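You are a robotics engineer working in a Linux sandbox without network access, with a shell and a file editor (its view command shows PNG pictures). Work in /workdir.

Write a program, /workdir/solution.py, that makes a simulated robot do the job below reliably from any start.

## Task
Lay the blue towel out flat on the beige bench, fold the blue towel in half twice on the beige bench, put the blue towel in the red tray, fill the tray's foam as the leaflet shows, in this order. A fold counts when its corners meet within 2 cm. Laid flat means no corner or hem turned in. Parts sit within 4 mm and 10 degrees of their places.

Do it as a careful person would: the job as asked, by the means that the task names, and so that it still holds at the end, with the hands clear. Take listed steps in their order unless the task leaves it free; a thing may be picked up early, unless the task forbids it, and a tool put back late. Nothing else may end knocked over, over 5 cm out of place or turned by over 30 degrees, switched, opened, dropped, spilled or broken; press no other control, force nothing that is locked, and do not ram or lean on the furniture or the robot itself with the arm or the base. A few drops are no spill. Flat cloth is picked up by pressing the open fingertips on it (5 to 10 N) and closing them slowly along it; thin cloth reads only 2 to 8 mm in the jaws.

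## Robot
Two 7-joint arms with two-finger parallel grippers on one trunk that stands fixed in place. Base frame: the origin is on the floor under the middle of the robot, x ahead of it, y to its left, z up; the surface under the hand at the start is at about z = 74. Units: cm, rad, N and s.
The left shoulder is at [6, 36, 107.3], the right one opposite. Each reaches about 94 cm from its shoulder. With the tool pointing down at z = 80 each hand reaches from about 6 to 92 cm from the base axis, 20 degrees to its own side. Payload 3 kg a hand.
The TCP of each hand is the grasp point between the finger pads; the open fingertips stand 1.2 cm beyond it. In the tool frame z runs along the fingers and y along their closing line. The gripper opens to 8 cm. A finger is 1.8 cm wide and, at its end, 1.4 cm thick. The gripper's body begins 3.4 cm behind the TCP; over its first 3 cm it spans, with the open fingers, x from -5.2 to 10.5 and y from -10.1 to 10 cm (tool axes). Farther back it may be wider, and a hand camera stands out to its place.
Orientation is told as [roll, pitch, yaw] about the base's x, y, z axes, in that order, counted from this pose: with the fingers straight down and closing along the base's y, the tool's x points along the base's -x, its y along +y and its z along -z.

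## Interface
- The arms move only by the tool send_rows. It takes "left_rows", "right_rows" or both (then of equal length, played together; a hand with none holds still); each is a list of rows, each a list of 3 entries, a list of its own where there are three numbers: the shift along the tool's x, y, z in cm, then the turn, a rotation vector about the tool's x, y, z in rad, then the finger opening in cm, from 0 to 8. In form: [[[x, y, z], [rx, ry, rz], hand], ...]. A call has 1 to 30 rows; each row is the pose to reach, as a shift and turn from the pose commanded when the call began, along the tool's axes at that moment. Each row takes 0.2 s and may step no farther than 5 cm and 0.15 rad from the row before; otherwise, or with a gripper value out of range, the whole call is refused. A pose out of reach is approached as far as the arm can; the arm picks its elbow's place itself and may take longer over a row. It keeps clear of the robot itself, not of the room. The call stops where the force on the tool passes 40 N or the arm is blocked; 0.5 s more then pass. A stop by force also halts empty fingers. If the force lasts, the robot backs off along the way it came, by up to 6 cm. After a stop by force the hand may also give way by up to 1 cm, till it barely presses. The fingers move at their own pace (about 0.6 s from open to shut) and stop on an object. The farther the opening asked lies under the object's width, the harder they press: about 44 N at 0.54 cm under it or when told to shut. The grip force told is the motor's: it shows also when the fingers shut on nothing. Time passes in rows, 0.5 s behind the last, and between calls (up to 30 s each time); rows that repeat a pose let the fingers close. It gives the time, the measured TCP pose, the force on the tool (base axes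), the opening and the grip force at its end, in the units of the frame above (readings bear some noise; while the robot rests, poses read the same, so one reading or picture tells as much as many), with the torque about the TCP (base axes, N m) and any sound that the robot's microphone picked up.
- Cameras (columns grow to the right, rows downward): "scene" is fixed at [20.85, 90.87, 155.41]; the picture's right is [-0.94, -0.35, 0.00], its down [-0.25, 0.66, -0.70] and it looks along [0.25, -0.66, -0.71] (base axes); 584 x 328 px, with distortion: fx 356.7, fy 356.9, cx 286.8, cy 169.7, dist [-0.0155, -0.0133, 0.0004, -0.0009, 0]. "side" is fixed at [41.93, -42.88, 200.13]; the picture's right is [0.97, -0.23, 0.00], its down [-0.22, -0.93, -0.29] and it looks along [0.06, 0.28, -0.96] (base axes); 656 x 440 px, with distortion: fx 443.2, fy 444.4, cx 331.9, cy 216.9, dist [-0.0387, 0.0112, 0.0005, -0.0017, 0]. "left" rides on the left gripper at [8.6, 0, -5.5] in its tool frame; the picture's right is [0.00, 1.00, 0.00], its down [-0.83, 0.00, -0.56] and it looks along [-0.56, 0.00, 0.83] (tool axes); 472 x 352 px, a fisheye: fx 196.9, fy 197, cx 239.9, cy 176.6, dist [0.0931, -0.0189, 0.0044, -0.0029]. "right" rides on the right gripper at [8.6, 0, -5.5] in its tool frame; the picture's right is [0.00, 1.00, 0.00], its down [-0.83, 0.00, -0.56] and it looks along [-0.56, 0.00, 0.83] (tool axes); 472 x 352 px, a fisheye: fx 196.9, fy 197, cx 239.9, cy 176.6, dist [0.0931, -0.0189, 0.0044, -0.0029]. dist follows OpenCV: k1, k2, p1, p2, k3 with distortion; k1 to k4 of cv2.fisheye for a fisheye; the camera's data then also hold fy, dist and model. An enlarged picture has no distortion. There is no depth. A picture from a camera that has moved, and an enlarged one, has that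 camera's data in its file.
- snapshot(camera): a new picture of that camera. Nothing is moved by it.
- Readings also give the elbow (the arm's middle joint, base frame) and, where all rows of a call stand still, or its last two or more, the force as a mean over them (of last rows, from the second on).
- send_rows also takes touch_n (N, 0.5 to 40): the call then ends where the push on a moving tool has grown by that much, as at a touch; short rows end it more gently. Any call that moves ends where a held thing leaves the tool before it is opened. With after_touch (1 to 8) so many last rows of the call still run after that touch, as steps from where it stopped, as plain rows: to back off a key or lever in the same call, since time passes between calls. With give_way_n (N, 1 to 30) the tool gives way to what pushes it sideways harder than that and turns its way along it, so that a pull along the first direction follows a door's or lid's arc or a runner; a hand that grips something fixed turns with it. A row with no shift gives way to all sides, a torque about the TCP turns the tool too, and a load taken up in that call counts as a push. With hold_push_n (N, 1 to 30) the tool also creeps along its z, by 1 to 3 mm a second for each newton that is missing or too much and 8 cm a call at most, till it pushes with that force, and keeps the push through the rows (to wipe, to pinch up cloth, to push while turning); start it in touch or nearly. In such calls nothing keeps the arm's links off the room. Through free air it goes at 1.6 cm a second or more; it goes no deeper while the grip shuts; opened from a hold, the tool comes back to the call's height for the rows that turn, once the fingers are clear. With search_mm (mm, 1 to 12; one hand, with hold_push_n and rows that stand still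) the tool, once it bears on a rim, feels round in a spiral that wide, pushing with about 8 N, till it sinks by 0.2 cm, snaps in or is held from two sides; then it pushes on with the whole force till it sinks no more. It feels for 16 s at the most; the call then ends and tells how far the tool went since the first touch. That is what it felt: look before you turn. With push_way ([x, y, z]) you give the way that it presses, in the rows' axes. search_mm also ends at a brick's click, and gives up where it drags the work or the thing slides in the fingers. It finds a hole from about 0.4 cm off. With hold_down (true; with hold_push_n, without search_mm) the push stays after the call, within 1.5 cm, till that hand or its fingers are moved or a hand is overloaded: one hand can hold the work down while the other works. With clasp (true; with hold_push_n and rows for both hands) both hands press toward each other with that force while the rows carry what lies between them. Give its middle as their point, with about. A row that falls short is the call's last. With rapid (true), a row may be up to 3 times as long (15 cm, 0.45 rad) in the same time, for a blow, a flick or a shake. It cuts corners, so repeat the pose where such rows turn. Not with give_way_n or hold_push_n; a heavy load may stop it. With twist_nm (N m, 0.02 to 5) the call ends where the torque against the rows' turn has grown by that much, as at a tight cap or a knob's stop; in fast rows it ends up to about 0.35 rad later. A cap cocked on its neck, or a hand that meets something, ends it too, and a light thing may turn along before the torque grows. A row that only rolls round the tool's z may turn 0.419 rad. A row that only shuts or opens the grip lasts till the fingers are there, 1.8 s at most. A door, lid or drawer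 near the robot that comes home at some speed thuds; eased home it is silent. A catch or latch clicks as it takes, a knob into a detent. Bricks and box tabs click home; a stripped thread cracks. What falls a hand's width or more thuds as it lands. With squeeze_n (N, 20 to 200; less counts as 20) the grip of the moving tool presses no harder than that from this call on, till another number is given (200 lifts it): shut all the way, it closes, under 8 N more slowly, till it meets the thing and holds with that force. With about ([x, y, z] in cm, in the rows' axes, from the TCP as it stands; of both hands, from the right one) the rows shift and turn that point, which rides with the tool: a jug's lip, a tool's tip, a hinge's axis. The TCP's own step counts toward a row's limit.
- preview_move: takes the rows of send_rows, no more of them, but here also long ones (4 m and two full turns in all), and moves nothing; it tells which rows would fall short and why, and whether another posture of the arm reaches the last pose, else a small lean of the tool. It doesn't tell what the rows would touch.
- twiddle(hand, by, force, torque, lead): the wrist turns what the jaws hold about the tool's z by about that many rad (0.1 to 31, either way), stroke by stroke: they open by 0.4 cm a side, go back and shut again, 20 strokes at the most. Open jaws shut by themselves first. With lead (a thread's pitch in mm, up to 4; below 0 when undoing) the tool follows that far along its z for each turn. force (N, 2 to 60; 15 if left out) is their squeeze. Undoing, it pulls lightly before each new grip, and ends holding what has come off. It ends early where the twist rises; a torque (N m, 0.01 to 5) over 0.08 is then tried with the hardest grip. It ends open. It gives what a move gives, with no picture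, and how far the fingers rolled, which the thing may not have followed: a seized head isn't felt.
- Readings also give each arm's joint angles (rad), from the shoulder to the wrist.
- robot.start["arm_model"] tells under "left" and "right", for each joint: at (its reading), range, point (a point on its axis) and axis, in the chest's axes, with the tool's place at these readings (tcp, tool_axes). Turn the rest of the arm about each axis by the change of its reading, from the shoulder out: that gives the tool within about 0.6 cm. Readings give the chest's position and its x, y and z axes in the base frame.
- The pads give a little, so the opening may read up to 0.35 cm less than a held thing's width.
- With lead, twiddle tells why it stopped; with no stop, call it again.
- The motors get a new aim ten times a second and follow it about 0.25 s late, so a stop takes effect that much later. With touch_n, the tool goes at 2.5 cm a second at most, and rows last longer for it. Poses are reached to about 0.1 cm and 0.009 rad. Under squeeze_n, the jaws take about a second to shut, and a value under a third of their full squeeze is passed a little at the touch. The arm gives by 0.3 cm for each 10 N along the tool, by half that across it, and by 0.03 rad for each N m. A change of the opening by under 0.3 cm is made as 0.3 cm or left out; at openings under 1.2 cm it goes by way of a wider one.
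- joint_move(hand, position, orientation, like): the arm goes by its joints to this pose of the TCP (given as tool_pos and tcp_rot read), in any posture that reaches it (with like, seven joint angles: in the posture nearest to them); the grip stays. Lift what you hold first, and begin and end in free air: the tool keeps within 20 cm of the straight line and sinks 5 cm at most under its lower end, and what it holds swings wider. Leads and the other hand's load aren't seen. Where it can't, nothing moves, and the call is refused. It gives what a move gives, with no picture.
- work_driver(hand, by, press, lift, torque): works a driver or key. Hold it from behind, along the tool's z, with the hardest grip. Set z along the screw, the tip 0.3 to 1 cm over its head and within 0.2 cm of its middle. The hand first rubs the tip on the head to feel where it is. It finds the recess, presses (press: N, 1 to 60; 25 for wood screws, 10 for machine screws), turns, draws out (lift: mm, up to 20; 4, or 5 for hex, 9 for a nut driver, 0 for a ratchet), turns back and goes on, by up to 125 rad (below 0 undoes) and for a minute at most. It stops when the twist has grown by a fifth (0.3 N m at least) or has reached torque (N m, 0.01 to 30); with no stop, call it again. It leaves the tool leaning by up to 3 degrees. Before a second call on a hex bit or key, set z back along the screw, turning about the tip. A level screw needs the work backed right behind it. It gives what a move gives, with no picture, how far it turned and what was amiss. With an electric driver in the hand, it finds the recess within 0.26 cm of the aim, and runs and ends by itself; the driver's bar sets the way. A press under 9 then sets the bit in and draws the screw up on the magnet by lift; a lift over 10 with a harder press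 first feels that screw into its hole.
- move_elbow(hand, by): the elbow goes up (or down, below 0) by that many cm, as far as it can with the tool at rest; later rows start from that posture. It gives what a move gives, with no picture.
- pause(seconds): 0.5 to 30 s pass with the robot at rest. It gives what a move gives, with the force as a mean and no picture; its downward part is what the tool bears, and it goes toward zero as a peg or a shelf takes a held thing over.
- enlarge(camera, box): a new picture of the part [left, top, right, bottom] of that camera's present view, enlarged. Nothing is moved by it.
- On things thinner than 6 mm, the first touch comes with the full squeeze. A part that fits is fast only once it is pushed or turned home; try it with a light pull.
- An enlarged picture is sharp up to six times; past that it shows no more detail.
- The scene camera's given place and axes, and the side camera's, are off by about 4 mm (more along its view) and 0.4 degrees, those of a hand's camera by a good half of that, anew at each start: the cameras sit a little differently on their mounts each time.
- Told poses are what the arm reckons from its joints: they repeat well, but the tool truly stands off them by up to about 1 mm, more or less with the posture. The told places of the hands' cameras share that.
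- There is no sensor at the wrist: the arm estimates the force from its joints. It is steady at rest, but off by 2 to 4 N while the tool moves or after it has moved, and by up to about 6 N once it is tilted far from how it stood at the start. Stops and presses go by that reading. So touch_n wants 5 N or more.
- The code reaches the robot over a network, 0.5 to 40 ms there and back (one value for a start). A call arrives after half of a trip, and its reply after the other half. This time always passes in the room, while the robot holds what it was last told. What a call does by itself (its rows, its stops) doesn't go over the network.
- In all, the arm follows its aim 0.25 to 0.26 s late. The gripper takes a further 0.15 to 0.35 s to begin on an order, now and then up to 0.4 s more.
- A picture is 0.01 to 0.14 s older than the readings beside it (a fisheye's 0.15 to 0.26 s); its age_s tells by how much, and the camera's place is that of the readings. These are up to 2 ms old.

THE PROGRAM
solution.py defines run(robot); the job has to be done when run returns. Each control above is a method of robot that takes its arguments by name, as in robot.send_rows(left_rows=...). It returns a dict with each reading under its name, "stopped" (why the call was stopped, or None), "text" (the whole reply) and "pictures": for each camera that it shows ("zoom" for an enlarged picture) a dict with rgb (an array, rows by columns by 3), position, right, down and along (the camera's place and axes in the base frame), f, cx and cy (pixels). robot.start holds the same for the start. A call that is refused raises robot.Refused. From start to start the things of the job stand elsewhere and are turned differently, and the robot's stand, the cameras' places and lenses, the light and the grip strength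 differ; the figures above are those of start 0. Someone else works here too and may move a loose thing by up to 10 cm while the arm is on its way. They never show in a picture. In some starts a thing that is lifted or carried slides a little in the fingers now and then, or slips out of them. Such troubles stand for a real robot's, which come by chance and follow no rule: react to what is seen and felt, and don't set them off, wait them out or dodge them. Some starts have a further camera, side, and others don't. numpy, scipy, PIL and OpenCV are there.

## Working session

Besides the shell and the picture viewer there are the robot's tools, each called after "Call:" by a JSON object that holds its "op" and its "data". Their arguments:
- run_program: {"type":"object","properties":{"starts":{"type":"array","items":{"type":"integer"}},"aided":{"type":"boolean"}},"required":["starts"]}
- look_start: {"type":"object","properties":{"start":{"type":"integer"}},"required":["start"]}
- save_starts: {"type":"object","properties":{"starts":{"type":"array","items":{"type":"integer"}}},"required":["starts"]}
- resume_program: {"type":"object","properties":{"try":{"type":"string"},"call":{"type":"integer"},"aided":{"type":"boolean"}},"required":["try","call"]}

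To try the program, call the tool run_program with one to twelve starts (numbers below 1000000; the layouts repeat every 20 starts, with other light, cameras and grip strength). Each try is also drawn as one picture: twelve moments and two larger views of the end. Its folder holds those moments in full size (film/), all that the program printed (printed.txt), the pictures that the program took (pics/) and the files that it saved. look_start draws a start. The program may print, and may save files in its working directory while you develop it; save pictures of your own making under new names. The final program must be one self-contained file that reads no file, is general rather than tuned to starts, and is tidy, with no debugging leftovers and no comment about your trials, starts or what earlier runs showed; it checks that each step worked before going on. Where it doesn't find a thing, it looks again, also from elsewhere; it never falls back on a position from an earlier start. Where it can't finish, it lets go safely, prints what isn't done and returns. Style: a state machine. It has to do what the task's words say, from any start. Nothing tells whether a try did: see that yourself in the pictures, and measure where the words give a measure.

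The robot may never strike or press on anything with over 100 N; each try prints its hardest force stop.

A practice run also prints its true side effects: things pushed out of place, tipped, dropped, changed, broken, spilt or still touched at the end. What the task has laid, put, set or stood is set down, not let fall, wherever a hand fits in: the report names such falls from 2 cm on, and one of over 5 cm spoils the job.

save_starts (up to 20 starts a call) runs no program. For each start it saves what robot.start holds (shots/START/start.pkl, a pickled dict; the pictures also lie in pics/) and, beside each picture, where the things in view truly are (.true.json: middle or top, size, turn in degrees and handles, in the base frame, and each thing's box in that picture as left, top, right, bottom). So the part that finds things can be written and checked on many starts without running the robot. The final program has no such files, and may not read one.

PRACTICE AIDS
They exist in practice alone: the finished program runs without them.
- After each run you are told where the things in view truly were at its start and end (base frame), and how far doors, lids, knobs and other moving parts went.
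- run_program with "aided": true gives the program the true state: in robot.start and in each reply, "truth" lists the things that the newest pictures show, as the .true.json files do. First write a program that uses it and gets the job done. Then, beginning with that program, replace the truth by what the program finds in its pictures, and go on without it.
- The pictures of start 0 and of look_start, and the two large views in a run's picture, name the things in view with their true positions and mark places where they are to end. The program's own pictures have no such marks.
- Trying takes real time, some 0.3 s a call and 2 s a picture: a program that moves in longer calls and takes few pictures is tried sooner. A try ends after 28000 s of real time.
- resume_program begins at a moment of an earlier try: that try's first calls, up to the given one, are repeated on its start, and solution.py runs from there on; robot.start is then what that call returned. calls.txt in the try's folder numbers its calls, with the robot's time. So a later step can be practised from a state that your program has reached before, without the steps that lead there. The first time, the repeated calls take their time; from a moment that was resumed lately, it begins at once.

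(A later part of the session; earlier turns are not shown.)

```bash
cd /workdir; ls; wc -l core.py exp.py dev.py; cat core.py
```

```text
__pycache__
core.py
data
dev.py
exp.py
kin.py
last.py
lg.sh
lib.py
mont.py
pics
runs
shots
show.py
solution.py
start0
t_col.py
t_corner.py
t_foam.py
t_part.py
tmp
  254 core.py
  126 exp.py
   42 dev.py
  422 total
import cv2
import numpy as np
from scipy.ndimage import gaussian_filter1d
from scipy.spatial.transform import Rotation

HANDS = ("left", "right")
SIGN = {"left": 1.0, "right": -1.0}
SHOULDER = {"left": np.array([6.0, 36.0, 107.3]), "right": np.array([6.0, -36.0, 107.3])}
DOWN = np.diag([-1.0, 1.0, -1.0])
BENCH_Z = 74.0


class Setback(Exception):
    """A step did not come off; the state machine decides how to go on."""


def vec(*values):
    return np.array(values, float)


def norm(v):
    return np.linalg.norm(v, axis=-1)


def unit(v):
    return np.asarray(v, float) / (norm(v)[..., None] + 1e-12)


def perp(v):
    return vec(-v[1], v[0])


def heading(v):
    return float(np.arctan2(v[1], v[0]))


def towards(angle):
    return vec(np.cos(angle), np.sin(angle))


def wrap(angle, period=2 * np.pi):
    return (angle + period / 2) % period - period / 2


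def frame(yaw, lean=(0.0, 0.0)):
    """Tool axes: fingers down, turned by yaw, then leant by a level rotation vector."""
    turn = Rotation.from_rotvec([lean[0], lean[1], 0]) * Rotation.from_rotvec([0, 0, yaw])
    return turn.as_matrix() @ DOWN


def way(xy=None, z=None, yaw=None, lean=None, grip=None):
    """A waypoint [x, y, z, yaw, lean x, lean y, opening]; what is left out stays as it is."""
    blank = (np.nan, np.nan)
    parts = (*(blank if xy is None else xy[:2]), z, yaw, *(blank if lean is None else lean), grip)
    return np.array([np.nan if v is None else v for v in parts], float)


def bearing(hand, xy):
    return heading(np.asarray(xy)[:2] - SHOULDER[hand][:2])


def project(cam, points):
    """Pixels of base-frame points in a picture."""
    d = np.asarray(points, float) - cam["position"]
    x, y, z = d @ cam["right"], d @ cam["down"], d @ cam["along"]
    k = cam.get("dist")
    if cam.get("model") == "fisheye":
        r = np.hypot(x, y) + 1e-9
        t = np.arctan2(r, z)
        scale = t * np.polyval([k[3], k[2], k[1], k[0], 1], t * t) / r
        u, v = x * scale, y * scale
    else:
        z = np.maximum(z, 1e-3)
        u, v = x / z, y / z
        if k is not None:
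            r2 = np.minimum(u * u + v * v, 2.0)
            s = np.polyval([k[4], k[1], k[0], 1], r2)
            u, v = (u * s + 2 * k[2] * u * v + k[3] * (r2 + 2 * u * u),
                    v * s + k[2] * (r2 + 2 * v * v) + 2 * k[3] * u * v)
    return np.stack([cam["f"] * u + cam["cx"], cam.get("fy", cam["f"]) * v + cam["cy"]], -1)


class TopView:
    """A picture redrawn as a map of a level plane: columns run along x, rows along y."""

    def __init__(self, cam, centre, half, z=BENCH_Z, res=0.1):
        half = np.broadcast_to(half, 2)
        self.origin, self.res = np.asarray(centre[:2], float) - half, res
        self.x, self.y = np.meshgrid(*(o + np.arange(0, 2 * h, res) for o, h in zip(self.origin, half)))
        uv = project(cam, np.stack([self.x, self.y, np.full_like(self.x, z)], -1)).astype(np.float32)
        rows, cols = cam["rgb"].shape[:2]
        self.seen = (uv[..., 0] > 0) & (uv[..., 0] < cols - 1) & (uv[..., 1] > 0) & (uv[..., 1] < rows - 1)
        smooth = cv2.GaussianBlur(cam["rgb"].astype(np.float32), (0, 0), 0.8)
        self.rgb = cv2.remap(smooth, uv[..., 0], uv[..., 1], cv2.INTER_LINEAR)

    def place(self, pixels):
        return self.origin + np.asarray(pixels, float) * self.res


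class Rig:
    """The two arms, moved through waypoints in the base frame."""

    def __init__(self, robot):
        self.robot = robot
        self.pos, self.axes, self.aim, self.width, self.force, self.joints = {}, {}, {}, {}, {}, {}
        self.read(robot.start)
        self.mount = {}
        for h in HANDS:
            self.aim[h] = self.measured(h, min(8.0, self.width[h]))
            cam, back = dict(robot.start["pictures"][h]), self.axes[h].T
            cam["position"] = back @ (cam["position"] - self.pos[h])
            cam.update({k: back @ cam[k] for k in ("right", "down", "along")})
            self.mount[h] = cam

    def read(self, reply):
        for h in HANDS:
            self.pos[h] = vec(*reply[h + "_tool_pos"])
            self.axes[h] = Rotation.from_euler("xyz", reply[h + "_tcp_rot"]).as_matrix() @ DOWN
            self.width[h] = reply[h + "_gripper_width"]
            self.force[h] = vec(*reply.get(h + "_mean force", reply[h + "_ft_force"]))
            self.joints[h] = vec(*reply[h + "_joint angles"])

    def measured(self, hand, grip):
        """Where a hand is, as a waypoint; the yaw counts the turns that its wrist has made."""
        along = self.axes[hand][:, 2]
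        lean = unit(vec(along[1], -along[0])) * np.arccos(np.clip(-along[2], -1, 1))
        yaw = heading((frame(0, lean) @ DOWN).T @ self.axes[hand] @ DOWN[:, 0])
        rough = bearing(hand, self.pos[hand]) + SIGN[hand] * self.joints[hand][6]
        return vec(*self.pos[hand], rough + wrap(yaw - rough), *lean, grip)

    def move(self, step=4.5, turn=0.145, hold=0, options=None, **paths):
        """Runs the hands through their waypoints, together; tells whether they got to the last."""
        paths = {h: list(np.atleast_2d(w)) for h, w in paths.items()}
        now = {h: self.aim[h] for h in paths}
        rows = {h: [] for h in paths}
        for i in range(max(map(len, paths.values()))):
            goal = {h: w[min(i, len(w) - 1)] for h, w in paths.items()}
            goal = {h: np.where(np.isnan(goal[h]), now[h], goal[h]) for h in paths}
            count = 1
            for h in paths:
                d = goal[h] - now[h]
                count = max(count, norm(d[:3]) / step, np.hypot(d[3], norm(d[4:6])) / turn + 0.05)
            for h in paths:
                line = np.linspace(now[h], goal[h], int(np.ceil(count)) + 1)[1:]
                line[:, 6] = goal[h][6]
                rows[h].extend(line)
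            now = goal
        rows = {h: rows[h] + [now[h]] * hold for h in paths}
        return all(self.send({h: rows[h][first:first + 30] for h in paths}, options or {})
                   for first in range(0, len(next(iter(rows.values()))), 30))

    def send(self, poses, options):
        reply = self.robot.send_rows(**{h + "_rows": self.relative(h, p) for h, p in poses.items()}, **options)
        self.read(reply)
        cut = reply["stopped"] or "approached as far" in reply["text"]
        for h, p in poses.items():
            self.aim[h] = self.measured(h, p[-1][6]) if cut or "hold_push_n" in options else p[-1]
        return not cut

    def relative(self, hand, poses):
        aim = self.aim[hand]
        back = frame(aim[3], aim[4:6]).T
        return [[(back @ (p[:3] - aim[:3])).tolist(),
                 Rotation.from_matrix(back @ frame(p[3], p[4:6])).as_rotvec().tolist(), float(p[6])] for p in poses]

    def fingers(self, options=None, **openings):
        """Rows that only work the grippers."""
        return self.move(options=options, **{h: [way(grip=g) for g in np.atleast_1d(gs)] for h, gs in openings.items()})

    def camera(self, hand):
        cam, axes = dict(self.mount[hand]), self.axes[hand]
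        cam["position"] = self.pos[hand] + axes @ cam["position"]
        cam.update({k: axes @ cam[k] for k in ("right", "down", "along")})
        return cam

    def shoot(self, hand, centre, half, z=BENCH_Z):
        """An enlarged picture of a patch of a level plane, from a hand's camera."""
        hx, hy = np.broadcast_to(half, 2)
        patch = [[centre[0] + i * hx, centre[1] + j * hy, z] for i in (-1, 0, 1) for j in (-1, 0, 1)]
        cam = self.camera(hand)
        uv, size = project(cam, patch), np.array(cam["rgb"].shape[1::-1])
        low = np.clip(uv.min(0), 0, size - 20)
        high = np.clip(uv.max(0), low + 20, size)
        return self.robot.enlarge(camera=hand, box=[int(v) for v in (*low, *high)])["pictures"]["zoom"]

    def overhead(self, hand, xy, height, pitch=0.3):
        """The waypoint that puts a hand's camera over xy."""
        p = vec(xy[0], xy[1], height) - frame(0, (0, pitch)) @ self.mount[hand]["position"]
        return way(p, p[2], 0, (0, pitch))


def blueness(rgb):
    return (rgb[..., 2] - rgb[..., 0]) / (rgb[..., 2] + rgb[..., 0] + 10)


def outline(view):
    """The rim of the largest blue patch, anticlockwise, in steps of 0.2 cm."""
    mask = ((blueness(view.rgb) > 0.2) & view.seen).astype(np.uint8)
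    rims = cv2.findContours(mask, cv2.RETR_EXTERNAL, cv2.CHAIN_APPROX_NONE)[0]
    if not rims or max(map(cv2.contourArea, rims)) * view.res ** 2 < 8:
        return None
    rim = view.place(max(rims, key=cv2.contourArea)[:, 0])
    if cv2.contourArea(rim.astype(np.float32), True) < 0:
        rim = rim[::-1]
    rim = gaussian_filter1d(rim, 1.5, axis=0, mode="wrap")
    rim = np.vstack([rim, rim[:1]])
    run = np.r_[0, np.cumsum(norm(np.diff(rim, axis=0)))]
    even = np.arange(0, run[-1], 0.2)
    return np.stack([np.interp(even, run, rim[:, k]) for k in (0, 1)], 1)


def bends(rim, span):
    a, b = rim - np.roll(rim, span, 0), np.roll(rim, -span, 0) - rim
    return np.arctan2(a[:, 0] * b[:, 1] - a[:, 1] * b[:, 0], (a * b).sum(1))


def tips(rim):
    sharp = bends(rim, 5)
    return [i for i in range(len(rim)) if sharp[i] > 0.5 and sharp[i] == sharp.take(range(i - 6, i + 7), mode="wrap").max()]


def hems(rim):
    """Stretches of the rim that may be a whole hem, best first: (score, first index, last index)."""
    sharp, wide = bends(rim, 5), bends(rim, 12)
    found = []
    for i in tips(rim):
        for j in tips(rim):
            count = (j - i) % len(rim)
            if 110 < count < 190:
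                between = sharp.take(range(i + 8, i + count - 7), mode="wrap")
                rough = (np.maximum(-between - 0.2, 0) + np.maximum(between - 0.6, 0)).sum()
                score = sum(min(wide[k], 1.5) + 0.5 * min(sharp[k], 1.3) for k in (i, j))
                found.append((score - 0.2 * abs(count * 0.2 - 32) - 0.2 * rough, i, j))
    return sorted(found, reverse=True)


def tint(rgb, paper):
    """Redness and blueness of each pixel against green, as seen beside the bench's own colour."""
    c = np.log(rgb / paper + 0.08)
    return c[..., 0] - c[..., 1], c[..., 2] - c[..., 1]


def turned(*profile):
    """Points on a body of revolution, from (height, radius) pairs."""
    return np.array([[*(r * towards(a)), z] for z, r in profile for a in np.arange(32) * np.pi / 16])


def boxed(*profile):
    """Points on a block with clipped corners, from (height, half length, half width)."""
    return np.array([[i * (a - c), j * (b - 0.15 + c), z] for z, a, b in profile
                     for i in (-1, 1) for j in (-1, 1) for c in (0, 0.15)])


COMPASS = np.array([towards(a) for a in np.arange(24) * np.pi / 12]).T
```

```bash
cd /workdir; cat exp.py; cat dev.py; cat lg.sh show.py last.py
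```

```text
from core import *
from dev import Spy
L=33.2
def tilt(out,t):
    """lean vector that moves the hand's body towards out"""
    return perp(unit(out))*t
class X:
    def __init__(s,robot):
        s.r=r=Spy(robot); s.b=Rig(r); s.edge,s.ty=r.edge,r.ty; s.yc=s.ty+20
    def mv(s,**k):
        if not s.b.move(**k): raise Setback('move')
    def view(s,c,half=19,z=116,tag=''):
        b,r=s.b,s.r
        up=lambda h:way(z=max(86,b.pos[h][2]))
        s.mv(left=[up('left'),way((b.pos['left'][0],max(b.pos['left'][1],s.yc+22)),max(b.pos['left'][2],96)),way((max(46,s.edge+10),s.yc+34),108,0,(0,0),8)],right=[up('right')])
        s.mv(hold=1,right=[b.overhead('right',(c[0]-2,c[1]),z)])
        p=b.shoot('right',c,half); r.tw(tag); r.keep(tag,p); return outline(TopView(p,c,half+3,74.2))
    def corner(s,P,i,k):
        N=len(P); h=unit(P[(i+k*22)%N]-P[(i+k*3)%N]); return P[i],h,perp(h)*k
    def land(s,T,z=75.1):
        b=s.b; up={h:.9*norm(vec(*T[h][4])) for h in T}
        for h in('right','left'):
            if h in T: p,y,l,g,le=T[h]; s.mv(**{h:([way((min(p[0],s.edge+16),max(p[1]+12,s.yc+22)),96,y,le,g)] if h=='left' and b.pos[h][2]>100 else [])+[way(p,82,y,le,g)]})
        s.mv(**{h:[way(z=77),way(z=75.9+up[h]+(z-75.1))] for h in T})
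        b.move(step=.25,hold=1,**{h:way(z=z+up[h]*.75) for h in T})
        print('   pressed',[(round(b.pos[h][2],2),b.force[h][2]) for h in T],end='')
    def shut(s,T,push=8,lift=78.5,need=.12,n=4):
        b=s.b
        b.fingers(**{h:list(np.linspace(t[3],1.4,n+1)[1:])+[0,0,0] for h,t in T.items()})
        print(' shut',[(b.width[h],round(b.pos[h][2],2)) for h in T],end='')
        if max(b.width[h] for h in T)>.9: b.fingers(**{h:0 for h in T}); print(' again',[b.width[h] for h in T],end='')
        b.move(step=1.,**{h:way(z=lift) for h in T}); print(' lifted',[b.width[h] for h in T])
        if min(b.width[h] for h in T)<need: raise Setback('miss')
    def pinch(s,T,z=75.1,**k):
        # T: hand -> (xy,yaw,shift while closing,opening,lean)
        s.land(T,z); s.shut(T,**k)
    def two(s,c,z,W,ax=(0,1.),yaws=None,out=None):
        ax=vec(*ax)
        return {h:way(vec(*c)+SIGN[h]*ax*W/2,z,yaws[h] if yaws else None,None if out is None else tilt(ax*SIGN[h],out[h])) for h in HANDS}
    def path(s,*ws,**k): return s.mv(left=[w['left'] for w in ws],right=[w['right'] for w in ws],**k)
    def stretch(s,c,z,W,ax=(0,1.),n=8):
        b=s.b; F=lambda:(b.force['right']-b.force['left'])[:2]@vec(*ax)
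        s.path(s.two(c,z,W,ax),hold=2); f0=F()
        for k in range(n):
            W+=.6; s.path(s.two(c,z,W,ax),hold=1); f=F()-f0
            if f>4.5: break
        print('   W %.1f f %.1f'%(W,f)); return W-.6
    def flat(s):
        b,r,edge,path=s.b,s.r,s.edge,s.path; two=lambda x,z,W,yaws=None:s.two((x,s.yc),z,W,yaws=yaws)
        c=r.truth['blue towel']['centre']; P=s.view(c,16,112,'heap'); sc,i,j=hems(P)[0]; T={}
        for hand,k in(('left',i),('right',j)):
            c,h,n=s.corner(P,k,int(SIGN[hand])); T[hand]=(c+1.8*h+1.5*n,heading(n)-SIGN[hand]*np.pi/2,vec(0,0),4.,(0,0))
        s.pinch(T)
        yaws={h:-SIGN[h]*np.pi/2 for h in HANDS}
        s.mv(**{h:way(z=86) for h in HANDS}); path(two(edge+24,109,25,yaws)); s.yc-=1
        W=s.stretch((edge+24,s.yc),109,26.4)
        xe=edge+6
        path(two(edge+38,106,W),hold=3)
        path(two(edge+37,103,W),two(edge+31,99,W),two(xe+5,79,W),two(xe,76.2,W),step=2.5)
        b.move(step=.3,**{h:way(z=75.3) for h in HANDS})
        b.move(hold=2,**{h:[way(b.pos[h][:2]-vec(2.2*k/5,0),75.3,grip=4.4*k/5) for k in range(1,6)] for h in HANDS})
        return s.view(vec(edge+18,s.yc),tag='flat')
    def laydouble(s,c0,d,W,ax,floor=0.,drop=14.3):
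        b=s.b; d=vec(*d); c0=vec(*c0); z=75.2+drop; two=lambda k,z:s.two(c0+d*k,z,W,ax)
        s.path(two(0,z+1.5),two(1,z-1.5),two(5,z-4),two(drop-.8,78.5),two(drop+2.7,76.5),step=2)
        b.move(step=.3,**{h:way(z=75.6+floor) for h in HANDS}); s.r.tw('down'); floor and b.shoot('right',b.pos['right'],6)
        b.move(hold=1,**{h:[way(b.pos[h][:2]+d*2.*k/5,75.7+floor,grip=4*k/5) for k in range(1,6)] for h in HANDS})
def chord(P,c,d):
    """ends of the outline along the line through c, as distances along d"""
    q=P[np.abs((P-c)@perp(d))<.4]; t=(q-c)@d; m=(t.min()+t.max())/2
    return t[t<m].mean(),t[t>m].mean()

def outward(hand,o):
    return wrap(heading(-o)+SIGN[hand]*np.pi/2)-SIGN[hand]*np.pi/2
def fold1(s,P,dl=0.):
    b,r,edge,two,path=s.b,s.r,s.edge,s.two,s.path; ex,ey,O=vec(1,0),vec(0,1),vec(0,0)
    c=(P.min(0)+P.max(0))/2
    m=[c+ey*k+ex*chord(P,c+ey*k,ex)[1] for k in(-10,8)]; ax=unit(m[1]-m[0]); c=m[0]+perp(ax)*(16.65-dl/2); a0,a1=chord(P,c,ax)
    s.pinch({'left':(c+ax*(a1-1.4),outward('left',ax),O,4.4,(0,0)),'right':(c+ax*(a0+1.4),outward('right',-ax),O,4.4,(0,0))})
    W=a1-a0-2.8; c0=vec(edge+27,s.yc+1)
    path(two(c+ax*(a0+a1)/2,86,W-1,ax),step=2.5); path(two(c0,93,W-1.2,ey,{h:-SIGN[h]*np.pi/2 for h in HANDS})); W=s.stretch(c0,93,W-.8,ey); r.tw('up')
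    s.laydouble(c0,-ex,W,ey,drop=14.5)
    P=s.view(c0-ex*9,z=112,tag='fold1'); print('strip',P.min(0)-r.o[:2],P.max(0)-r.o[:2]); return P
def variant(V):
    import os
    p='/workdir/tmp/count'; n=int(open(p).read()); open(p,'w').write(str(n+1)); print('variant',n,V[n%len(V)]); return V[n%len(V)]
def stripframe(P):
    ex,ey=vec(1,0),vec(0,1)
    c=(P.min(0)+P.max(0))/2; m=[c+ex*k+ey*np.mean(chord(P,c+ex*k,ey)) for k in(-5,5)]; c=(m[0]+m[1])/2
    e=[c+ey*k+ex*chord(P,c+ey*k,ex)[0] for k in(-10,10)]; al=unit(e[1]-e[0]); ax=-perp(al); a0,a1=chord(P,c,ax)
    return c+ax*a1,c+ax*a0,ax,al
def finish2(s,ax,yaws=None):
    b,r,two,path=s.b,s.r,s.two,s.path; ex,ey=vec(1,0),vec(0,1)
    W=norm((b.pos['left']-b.pos['right'])[:2]); print('W',W); c=(b.pos['left']+b.pos['right'])[:2]/2; c0=c+ey*7
    path(two(c,86,W-.3,-ax),step=2.5); path(two(c0,93,W-.3,-ex)); W=s.stretch(c0,93,W-.3,-ex,n=1); b.shoot('right',b.pos['right'],10,84); r.tw('up')
    s.laydouble(c0,-ey,W,-ex,floor=.5,drop=14.5); cf=c0-ey*9
    P=s.view(cf,13,105,tag='fold2'); o=r.own(); print('spread %.2f'%max(norm(p-q) for p in o for q in o)); return P
def scoop(s,h,E,ax,yaw,g=5.,out=.4,t=.05,follow=1.,n=4):
    """outer finger on the bench `out` outside the hem at E, ax pointing outward"""
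    b=s.b; c=E+ax*(out-g/2); le=tilt(ax,t)
    s.mv(**{h:[way(c,82,yaw,le,g),way(z=77),way(z=76.1)]}); b.move(step=.25,hold=1,**{h:way(z=75.1+t*g/2)}); print('   scoop',b.pos[h][2],b.force[h][2],end='')
    gs=list(np.linspace(g,1.4,n+1)[1:])+[0,0,0]; z=b.pos[h][2]-.08
    b.move(**{h:[way(c-ax*follow*(g-max(q,.4))/2,z-t*(g-q)/2,grip=q) for q in gs]}); print(' shut',b.width[h],end='')
    if b.width[h]>.9: b.fingers(**{h:0}); print(' again',b.width[h],end='')
    print()
def square(P):
    """centre and axes (u near +x, v near +y) of the outline's smallest rectangle, sizes"""
    (cx,cy),(w,h),a=cv2.minAreaRect(P.astype(np.float32)); a=wrap(np.radians(a),np.pi/2); u=towards(a); v=perp(u)
    for _ in range(2):
        c=(P.min(0)+P.max(0))/2; S=[];an=[]
        for d in(u,v,-u,-v):
            t=(P-c)@d; q=(P-c)@perp(d); k=(t>.6*t.max())&(np.abs(q-(q.max()+q.min())/2)<.35*np.ptp(q)); f=np.polyfit(q[k],t[k],1); S.append(f[1]); an.append(-f[0])
        c=c+u*(S[0]-S[2])/2+v*(S[1]-S[3])/2; u=towards(heading(u)+np.median(an)); v=perp(u)
    return c,u,v,(S[0]+S[2],S[1]+S[3])
def lay(s,T,outs,g,xe=None):
    b,r,edge,path=s.b,s.r,s.edge,s.path; two=lambda x,z,W,yaws=None:s.two((x,s.yc),z,W,yaws=yaws)
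    yaws={h:wrap(heading(outs[h])-np.pi/2,np.pi)-(SIGN[h]*np.pi if h=='x' else 0) for h in HANDS}
    yaws={h:wrap(yaws[h]+SIGN[h]*np.pi/2,np.pi)-SIGN[h]*np.pi/2 for h in HANDS}
    s.mv(**{h:way(z=86) for h in HANDS}); path(two(edge+24,109,24.5,yaws))
    W=s.stretch((edge+24,s.yc),109,25.2,n=11)
    xe=edge+6.5
    path(two(edge+37,106,W),hold=3)
    path(two(edge+36,103,W),two(edge+31,99,W),two(xe+5,79,W),two(xe,77.2,W),step=2.5)
    b.move(step=.4,hold=1,**{h:[way(b.aim[h][:2]+vec(.5,0),75.9),way(z=75.15)] for h in HANDS}); print('   down',[b.force[h][2] for h in HANDS])
    b.move(hold=2,**{h:[way(b.aim[h][:2]+outs[h]*(g/2+.2)*k/5,grip=(g+.4)*k/5) for k in range(1,6)]+[way(b.aim[h][:2]+outs[h]*(g/2+.7))] for h in HANDS})
    return s.view(vec(edge+19,s.yc),tag='flat')
import re,sys,os,time,pickle
import numpy as np
np.set_printoptions(precision=2,suppress=True,legacy='1.25',linewidth=200)
class Spy:
    """logs every call"""
    def __init__(s,robot):
        s._r=robot; s.start=robot.start; s.Refused=robot.Refused; s.truth={}; s.n=0; s.t0=time.time(); s.t=0
        s.f=open('calls.log','w',buffering=1); s._see(robot.start)
        s.no=int(re.findall(r'start(\d+)',os.getcwd())[-1])
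        s.T=pickle.load(open('/workdir/data/truth.pkl','rb'))[s.no%20]
        s.edge=s.T['beige bench_top']['top'][0]-23.75; s.ty=s.T['red tray']['centre'][1]+11.5; s.o=np.array([s.edge,s.ty,74])
        if 'left' not in s.start.get('pictures',{}) or 'right' not in s.start['pictures']:
            s.start=dict(s.start); s.start['pictures']={}
            for c in('left','right'): q=robot.snapshot(camera=c); s._see(q); s.start['pictures'].update(q['pictures'])
            s.start.setdefault('arm_model',pickle.load(open('/workdir/shots/0/start.pkl','rb'))['arm_model'])
        sys.stdout=open('log.txt','w',buffering=1)
    def _see(s,r):
        for t in r.get('truth',[]): s.truth[t['name']+('_top' if 'top' in t else '')]=t
    def __getattr__(s,name):
        fn=getattr(s._r,name)
        def call(**kw):
            r=fn(**kw); s._see(r); s.n+=1
            o=' '.join(f'{k}={v}' for k,v in kw.items() if not k.endswith('rows'))
            hs=[h for h in('left','right') if h+'_rows' in kw or kw.get('hand')==h]
            l=f"{s.n} {name} {o}"
            if 'left_tool_pos' in r:
                s.t=r['time']; l+=f" t{r['time']}"
                for h in hs: l+=f" |{h[0]}{len(kw.get(h+'_rows',[]))} {r[h+'_tool_pos']} {np.round(r[h+'_tcp_rot'],2).tolist()} w{r[h+'_gripper_width']} F{r[h+'_ft_force']} q{np.round(r[h+'_joint angles'],1).tolist()}"
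            known=('tool_pos','tcp_rot','ft_force','torque:','gripper_width','grip_force','joint angles','elbow:','joints allow','chest ','time:','mean force','stops so far','stops so')
            ex=[x for x in r['text'].split('\n') if x.strip() and not any(k in x for k in known)] if name not in('snapshot','enlarge') else []
            if ex:
                l+=' !! '+' / '.join(ex)
                if name!='preview_move': print(f'  !!{s.n}',re.sub(r' out of reach, approached as far as the arm can| \(the readings are from after the stop\)|; the commanded pose is now the measured one|the force on the tool passed its| \(1 is at the shoulder\)','',' / '.join(ex))[:150])
            s.f.write(l.replace(', ',',')+'\n')
            return r
        return call
    def tw(s,tag):
        t=s.truth.get('blue towel')
        if t: print(f"[{tag}] #{s.n} t{s.t:.0f}/{time.time()-s.t0:.0f}",' '.join('(%.1f %.1f %.1f)'%tuple(np.array(c)-s.o) for c in t.get('own_corners')),t.get('lies_open'),'top %.1f'%(t.get('top_z')-74))
        else: print(f"[{tag}] #{s.n} t{s.t:.0f}/{time.time()-s.t0:.0f}")
    def own(s): return np.array(s.truth['blue towel']['own_corners'])[:,:2]
    def keep(s,name,obj): pickle.dump((obj,s.truth),open(name+'.pkl','wb'))
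#!/bin/bash
for d in $(ls -d runs/$1* | sort -t t -k3 -n); do echo == ${d#runs/}; grep -v '^ *!![0-9]* stops so far[^/]*$' $d/log.txt | sed 's/ *!![0-9]* stops so far[^/]*$//; s/stops so far[^/]*\///' | grep -E "${2:-.}" | cut -c1-${3:-200}; done
import sys,glob,re
from mont import *
# show.py run 'cam regex' scale [last n]
run=sys.argv[1]; pat=sys.argv[2]; sc=float(sys.argv[3]); n=int(sys.argv[4]) if len(sys.argv)>4 else 99
ds=sorted(glob.glob(f'runs/{run}*'),key=lambda d:int(re.findall(r'start(\d+)',d)[0]))
L=[[f for f in sorted(glob.glob(d+'/pics/*.png'),key=lambda f:int(f.split('/')[-1].split('_')[0])) if re.search(pat,f.split('/')[-1]) and '/000_' not in f][-n:] for d in ds]
cols=max(map(len,L)); ims=[];lab=[]
if len(ds)==1: cols=min(cols,int(2000/(480*sc)))
for d,l in zip(ds,L):
    ims+=[cv2.resize(i,None,fx=472/max(i.shape[1],472),fy=472/max(i.shape[1],472),interpolation=cv2.INTER_AREA) for i in map(cv2.imread,l)]; lab+=[d.split('start')[1]+':'+f.split('/')[-1][:-4] for f in l]
    k=(-len(ims))%cols; ims+=[np.zeros((9,9,3),np.uint8)]*k; lab+=['']*k
if n==1: cols=min(len(ims),int(2000/(480*sc)))
cv2.imwrite('tmp/a.png',mont(ims,cols,sc,lab))
import glob,cv2,sys
from mont import mont
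# last.py n cols size runs...
n,cols,sz=map(int,sys.argv[1:4]); ims=[]
for d in sys.argv[4:]:
  for dd in sorted(glob.glob(f'runs/{d}*'),key=lambda d:(d[:8],int(d.split('start')[1]))):
    f=sorted(x for x in glob.glob(dd+'/pics/*.png') if '/000_' not in x)[-n:]
    for x in f:
        i=cv2.imread(x); k=sz/max(i.shape[:2]); i=cv2.resize(i,None,fx=k,fy=k,interpolation=cv2.INTER_AREA); cv2.putText(i,dd.split('start')[1]+':'+x.split('/')[-1][:3],(3,14),0,.45,(0,255,255),1); ims.append(i)
    if n==cols: ims+=[ims[0]*0]*(n-len(f))
cv2.imwrite('tmp/a.png',mont(ims,cols))
```

```bash
cd /workdir; cat t_foam.py t_part.py t_col.py mont.py; cat solution.py; cat kin.py
```

```text
from core import *
import pickle
from scipy.optimize import least_squares
np.set_printoptions(precision=3,suppress=True,linewidth=200)
def rays(cam,px): return cam['along']+((px[:,:1]-cam['cx'])*cam['right']+(px[:,1:]-cam['cy'])*cam['down'])/cam['f']
def sd(q,h,round_):
    if round_: return norm(q)-h[0]
    a=np.abs(q)-h; return norm(np.maximum(a,0))+np.minimum(a.max(-1),0)
G0=np.array([[-13.5,-7,1.7,1.7],[-13.5,0,1.25,1.25],[-13,7,2.6,2.6],[-7.6,-7,1.,1.],[-7.6,0,1.2,2.8],[-7.5,7,1.4,1.4]]); RO=[1,1,1,1,0,0]
def edges(cam,c,G):
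    rgb=cv2.GaussianBlur(cam['rgb'].astype(np.float32),(0,0),.8); y=rgb[...,:2].min(-1)-rgb[...,2]; out=[]
    v,u=np.indices(y.shape); R=rays(cam,np.stack([u.ravel(),v.ravel()],1)); q=(cam['position']+R*((76-cam['position'][2])/R[:,2:]))[:,:2].reshape(*y.shape,2)
    for k,g in enumerate(G):
        m=sd(q-c-g[:2],g[2:],RO[k])<.8; z=y[m&(y>12)]
        if len(z)<150: continue
        cs=cv2.findContours((m&(y>.45*np.median(z))).astype(np.uint8),0,1)[0]; p=max(cs,key=cv2.contourArea)[::2,0].astype(float); p=p[(p>1).all(1)&(p<470).all(1)]
        out.append((k,rays(cam,p)))
    return out
data=[]
for n in(22,44,66,89,111,137):
    d=pickle.load(open('data/close%d.pkl'%n,'rb')); c=vec(*d['T']['red tray']['centre'][:2])
    data.append((c,[(d['foam%d'%k],edges(d['foam%d'%k][0],c,G0)) for k in range(4)]))
def res(x,views,G,zt,zf):
    out=[]; c,s=np.cos(x[2]),np.sin(x[2]); M=np.array([[c,-s],[s,c]])
    for (cam,pos,ax),E in views:
        o=cam['position']+ax@x[3:6]; Rm=Rotation.from_rotvec(ax@x[6:9]).as_matrix()
        for k,R in E:
            R=R@Rm.T; out.append(np.maximum(*[sd(((o+R*((z-o[2])/R[:,2:]))[:,:2]-x[:2])@M-G[k,:2],G[k,2:],RO[k]) for z in(zt,zf)]))
    return np.concatenate(out)
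def un(X):
    G=X[:24].reshape(6,4); return G,X[24],X[25],X[26:].reshape(-1,9)
def f(X):
    G,zt,zf,xs=un(X); r=[]
    for x,(c,v) in zip(xs,data): r+=[res(x,v,G,zt,zf),x[3:6]/.15*.1,x[6:9]/.003*.1,(x[:2]-c)/.1*.1,x[2:3]*100]
    return np.concatenate(r+[(G[:4,2]-G[:4,3])])
X=np.r_[G0.ravel(),76.2,74.5,np.concatenate([np.r_[c,np.zeros(7)] for c,_ in data])]
s=least_squares(f,X,loss='soft_l1',f_scale=.03,x_scale='jac',max_nfev=25); G,zt,zf,xs=un(s.x); print(G,zt,zf,np.median(np.abs(s.fun)))
for x,(c,v) in zip(xs,data): print(x-np.r_[c,np.zeros(7)])
from core import *
import pickle
from scipy.optimize import least_squares
np.set_printoptions(precision=2,suppress=True,linewidth=200)
COL={'grease tin':lambda u,v:(u<-.62)&(v<.05),'oil bottle':lambda u,v:(u>.6)&(v>-.15),'threadlock bottle':lambda u,v:(u<-.3)&(v>.42),
'bit case':lambda u,v:(u>.3)&(v<-.25),'earplug case':lambda u,v:(u>0)&(u<.5)&(v>.3),'air coupling':lambda u,v:(u>.05)&(u<.3)&(v<-.2)}
MOD={'grease tin':(lambda p:turned((p[0],p[1]),(3.6,p[2])),[2.8,2.45,2.45]),
'oil bottle':(lambda p:turned((p[0],p[1]),(p[2],p[1]),(8.6,p[3])),[6.2,.75,7.3,.1]),
'threadlock bottle':(lambda p:turned((p[0],p[1]),(p[2],p[1])),[3.8,1.15,4.4]),
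'bit case':(lambda p:boxed((p[0],p[1],p[2]),(4.05,p[1],p[2]),(4.2,p[1]-.15,p[2]-.15)),[3.3,2.7,1.1]),
'earplug case':(lambda p:boxed((p[0],p[1],p[1]),(3.85,p[1],p[1]),(4,p[1]-.15,p[1]-.15)),[3.2,1.3]),
'air coupling':(lambda p:turned((0,p[0]),(p[2],p[1]),(4.05,p[1]),(4.2,p[1]-.15)),[.85,1.05,1.9])}
obs=[];ims=[]
for i,n in enumerate((22,44,66,89,111,137)):
    d=pickle.load(open('data/close%d.pkl'%n,'rb'))
    for k in COL:
        if k not in d: ims.append(np.zeros((200,200,3),np.uint8)); continue
        cam,pos,ax=d[k]; rgb=cv2.GaussianBlur(cam['rgb'].astype(np.float32),(0,0),1); paper=np.median(rgb.reshape(-1,3),0)
        m=cv2.morphologyEx(COL[k](*tint(rgb,paper)).astype(np.uint8),cv2.MORPH_OPEN,np.ones((5,5)))
        t=d['T'][k]; L=cv2.connectedComponents(cv2.dilate(m,np.ones((1,1))))[1]*m; c=project(cam,[*t['centre'][:2],t['foot_top_z'][1]-1.5])
        P=np.argwhere(L)[:,::-1]; l=L[tuple(P[norm(P-c).argmin()][::-1])]; P=np.argwhere(L==l)[:,::-1]
        obs.append((i,k,cam,ax,t,(P@COMPASS).max(0))); im=cam['rgb'][...,::-1].copy(); im[cv2.morphologyEx(m,cv2.MORPH_GRADIENT,np.ones((3,3)))>0]=(255,0,255); ims.append(cv2.resize(im,(200,200)))
from mont import mont; cv2.imwrite('tmp/a.png',mont(ims,12))
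ix=np.cumsum([0]+[len(v[1]) for v in MOD.values()]); K=list(MOD)
def f(X,show=0):
    r=[X[ix[-1]:]*.1,np.repeat(X[ix[-1]:].reshape(-1,3).mean(0),200)]
    for i,k,cam,ax,t,h in obs:
        j=K.index(k); P=MOD[k][0](X[ix[j]:ix[j+1]]); P=Rotation.from_rotvec([0,0,np.radians(t['yaw'])]).apply(P)+[*t['centre'][:2],74]
        c=dict(cam); c['position']=cam['position']+ax@X[ix[-1]+3*i:][:3]; e=((project(c,P)@COMPASS).max(0)-h)*norm(P.mean(0)-c['position'])/cam['f']; r.append(e)
        if show: print(i,k[:4],'%.2f'%np.abs(e).mean(),COMPASS@e/12,end=' | ')
    return np.concatenate(r)
X=np.r_[np.concatenate([v[1] for v in MOD.values()]),np.zeros(18)]
s=least_squares(f,X,loss='soft_l1',f_scale=.05)
for j,k in enumerate(K): print(k,s.x[ix[j]:ix[j+1]])
print(s.x[ix[-1]:].reshape(-1,3)); f(s.x,1)
from core import *
import pickle
np.set_printoptions(precision=2,suppress=True,linewidth=200)
T=pickle.load(open('data/truth.pkl','rb'))
def px(cam,p):
    u,v=np.round(project(cam,p)).astype(int); 
    if not(1<u<470 and 1<v<470): return None
    return cv2.GaussianBlur(cam['rgb'].astype(np.float32),(0,0),.8)[v,u]
S={}
pics=[(n,pickle.load(open('data/survey%d.pkl'%n,'rb'))) for n in range(20)]
pics=[(n,d['parts'],d['towel']) for n,d in pics]+[(n%20,pickle.load(open('data/close%d.pkl'%n,'rb'))['parts'][0],None) for n in(22,44,66,89,111,137)]
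for n,cam,tc in pics:
    t=T[n]; e=t['beige bench_top']['top'][0]-23.75; ty=t['red tray']['centre'][1]+11.5
    w=np.median(TopView(cam,(e+14,ty+52),12).rgb.reshape(-1,3),0); S.setdefault('bench',[]).append(np.r_[np.log(w[[0,2]]/w[1]),w[1]])
    def add(k,p,cam=cam,w=w):
        c=px(cam,p)
        if c is not None: c=c/w+.08; S.setdefault(k,[]).append(np.r_[np.log(c[[0,2]]/c[1]),c.mean()])
    for k,z,r in(('grease tin',77.6,0),('oil bottle',81.4,0),('threadlock bottle',79,.9),('bit case',78.2,0),('earplug case',78,0),('air coupling',78.2,0),('air coupling',77,.95),('oil bottle',77.5,1.6)):
        c=vec(*t[k]['centre'][:2]); add(k+str(z),[*(c+unit(cam['position'][:2]-c)*r),z])
    add('leaflet',[t['leaflet']['centre'][0]-6.6,t['leaflet']['centre'][1],75.3]); add('floor',[e-4,ty+60,74])
    if tc:
        w=np.median(TopView(tc,(e+3,ty+20),(2,12)).rgb.reshape(-1,3),0); add('towel',t['blue towel']['centre'],tc,w); add('tray',[e+27,ty-3,76],tc,w)
for k,v in S.items(): print(k.ljust(22),len(v),*np.percentile(v,[8,50,92],axis=0))
import sys,cv2,numpy as np
def mont(ims,cols,scale=1.0,labels=None):
    ims=[cv2.imread(i) if isinstance(i,str) else i for i in ims]
    if scale!=1: ims=[cv2.resize(i,None,fx=scale,fy=scale,interpolation=cv2.INTER_AREA if scale<1 else cv2.INTER_CUBIC) for i in ims]
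    h=max(i.shape[0] for i in ims); w=max(i.shape[1] for i in ims)
    rows=(len(ims)+cols-1)//cols
    o=np.zeros((rows*h,cols*w,3),np.uint8)
    for k,i in enumerate(ims):
        if i.ndim==2: i=cv2.cvtColor(i,cv2.COLOR_GRAY2BGR)
        i=i.copy()
        if labels is not None: cv2.putText(i,str(labels[k]),(3,14),0,0.5,(0,255,255),1)
        o[k//cols*h:k//cols*h+i.shape[0],k%cols*w:k%cols*w+i.shape[1]]=i
    return o
if __name__=='__main__':
    out=sys.argv[1]; cols=int(sys.argv[2]); sc=float(sys.argv[3]); fs=sys.argv[4:]
    cv2.imwrite(out,mont(fs,cols,sc,[f.split('/')[-1][:-4] for f in fs]))
import sys
sys.path.insert(0,'/workdir')
from exp import *
def run(robot):
    try: go(X(robot))
    except Setback as e: print('ABORT',e)
def go(s):
    b,r,edge,ty=s.b,s.r,s.edge,s.ty; D={'mount':{h:{k:v for k,v in b.mount[h].items()} for h in HANDS},'o':r.o,'T':r.T}
    def keep(k,h,p): D[k]=(p,b.pos[h].copy(),b.axes[h].copy())
    s.mv(**{h:way(z=112) for h in HANDS})
    s.mv(hold=1,right=b.overhead('right',(48,-12),126),left=b.overhead('left',(48,42),126)); keep('wide','right',robot_snap(r,'right'))
    s.mv(hold=1,left=b.overhead('left',(edge+12,ty+50),120)); keep('parts','left',b.shoot('left',(edge+21,ty+50),(25,32)))
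    F=vec(edge+9.5,ty-11.5)
    for k,(yaw,off,z) in enumerate([(0,4,92),(0,0,82),(1.5,4,90),(2.7,3,86)]):
        s.mv(hold=2,right=way(F+towards(yaw)*off,z,yaw,(0,0))); keep('foam%d'%k,'right',b.shoot('right',F,(6.5,11),75.5)); print(k,np.round(b.joints['right'],1))
    s.mv(right=way(z=100,yaw=0))
    s.mv(left=[way((edge+12,ty+50),104,0,(0,0)),way(z=90)])
    for n in('grease tin','oil bottle','threadlock bottle','bit case','earplug case','air coupling'):
        t=r.T[n]; c=vec(*t['centre'][:2]); top=t['foot_top_z'][1]
        if c[0]>edge+26.5: continue
        s.mv(hold=2,left=[way(z=88),way(c),way(z=max(85.5,top+4))]); keep(n,'left',b.shoot('left',c,4.5,(74+top)/2))
    s.mv(left=[way(z=90),way((edge+12,ty+40),100)])
    for h in HANDS:
        e=r.joint_move(hand=h,position=[edge+15,ty+19+SIGN[h]*16,100],orientation=[0,0,-SIGN[h]*np.pi/2],like=[-.7,1.1,1.4,2.1,-1.1,1.4,-.3]); print(h,e[h+'_joint angles'],e[h+'_elbow'],e['time'])
    pickle.dump(D,open('/workdir/data/close%d.pkl'%r.no,'wb'))
import pickle
def robot_snap(r,c): return r.snapshot(camera=c)['pictures'][c]
import numpy as np
from scipy.spatial.transform import Rotation as Rot
class Arm:
    def __init__(s,m,chest):
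        s.q0=np.array(m['at']); s.ax=np.array(m['axis']); s.ax/=np.linalg.norm(s.ax,axis=1)[:,None]; s.pt=np.array(m['point'])+chest; s.tcp=np.array(m['tcp'])+chest; s.R0=np.array(m['tool_axes']).T; s.rng=np.array(m['range'])
    def fk(s,q):
        R=np.eye(3); t=np.zeros(3); A=[];P=[]
        for a,p,M in zip(s.ax,s.pt,Rot.from_rotvec(s.ax*(q-s.q0)[:,None]).as_matrix()):
            A.append(R@a); P.append(R@p+t); t=t+R@(p-M@p); R=R@M
        p=R@s.tcp+t; A=np.array(A); P=np.array(P)
        return p,R@s.R0,np.vstack([np.cross(A,p-P).T/50,A.T]),P
    def ik(s,p,R,like,wt=np.array([1,1,2,1,2,1,.2])):
        q=np.array(like,float)
        for i in range(80):
            a,B,J,P=s.fk(q); e=np.r_[(p-a)/50,Rot.from_matrix(R@B.T).as_rotvec()]
            Ji=J.T@np.linalg.inv(J@J.T+1e-4*np.eye(6))
            d=Ji@e+(np.eye(7)-Ji@J)@((like-q)*wt)*(.2 if i<60 else 0)
            q=np.clip(q+d*min(1,.3/np.abs(d).max()),s.rng[:,0]+.1,s.rng[:,1]-.1)
        return q,np.linalg.norm(e)*50
```

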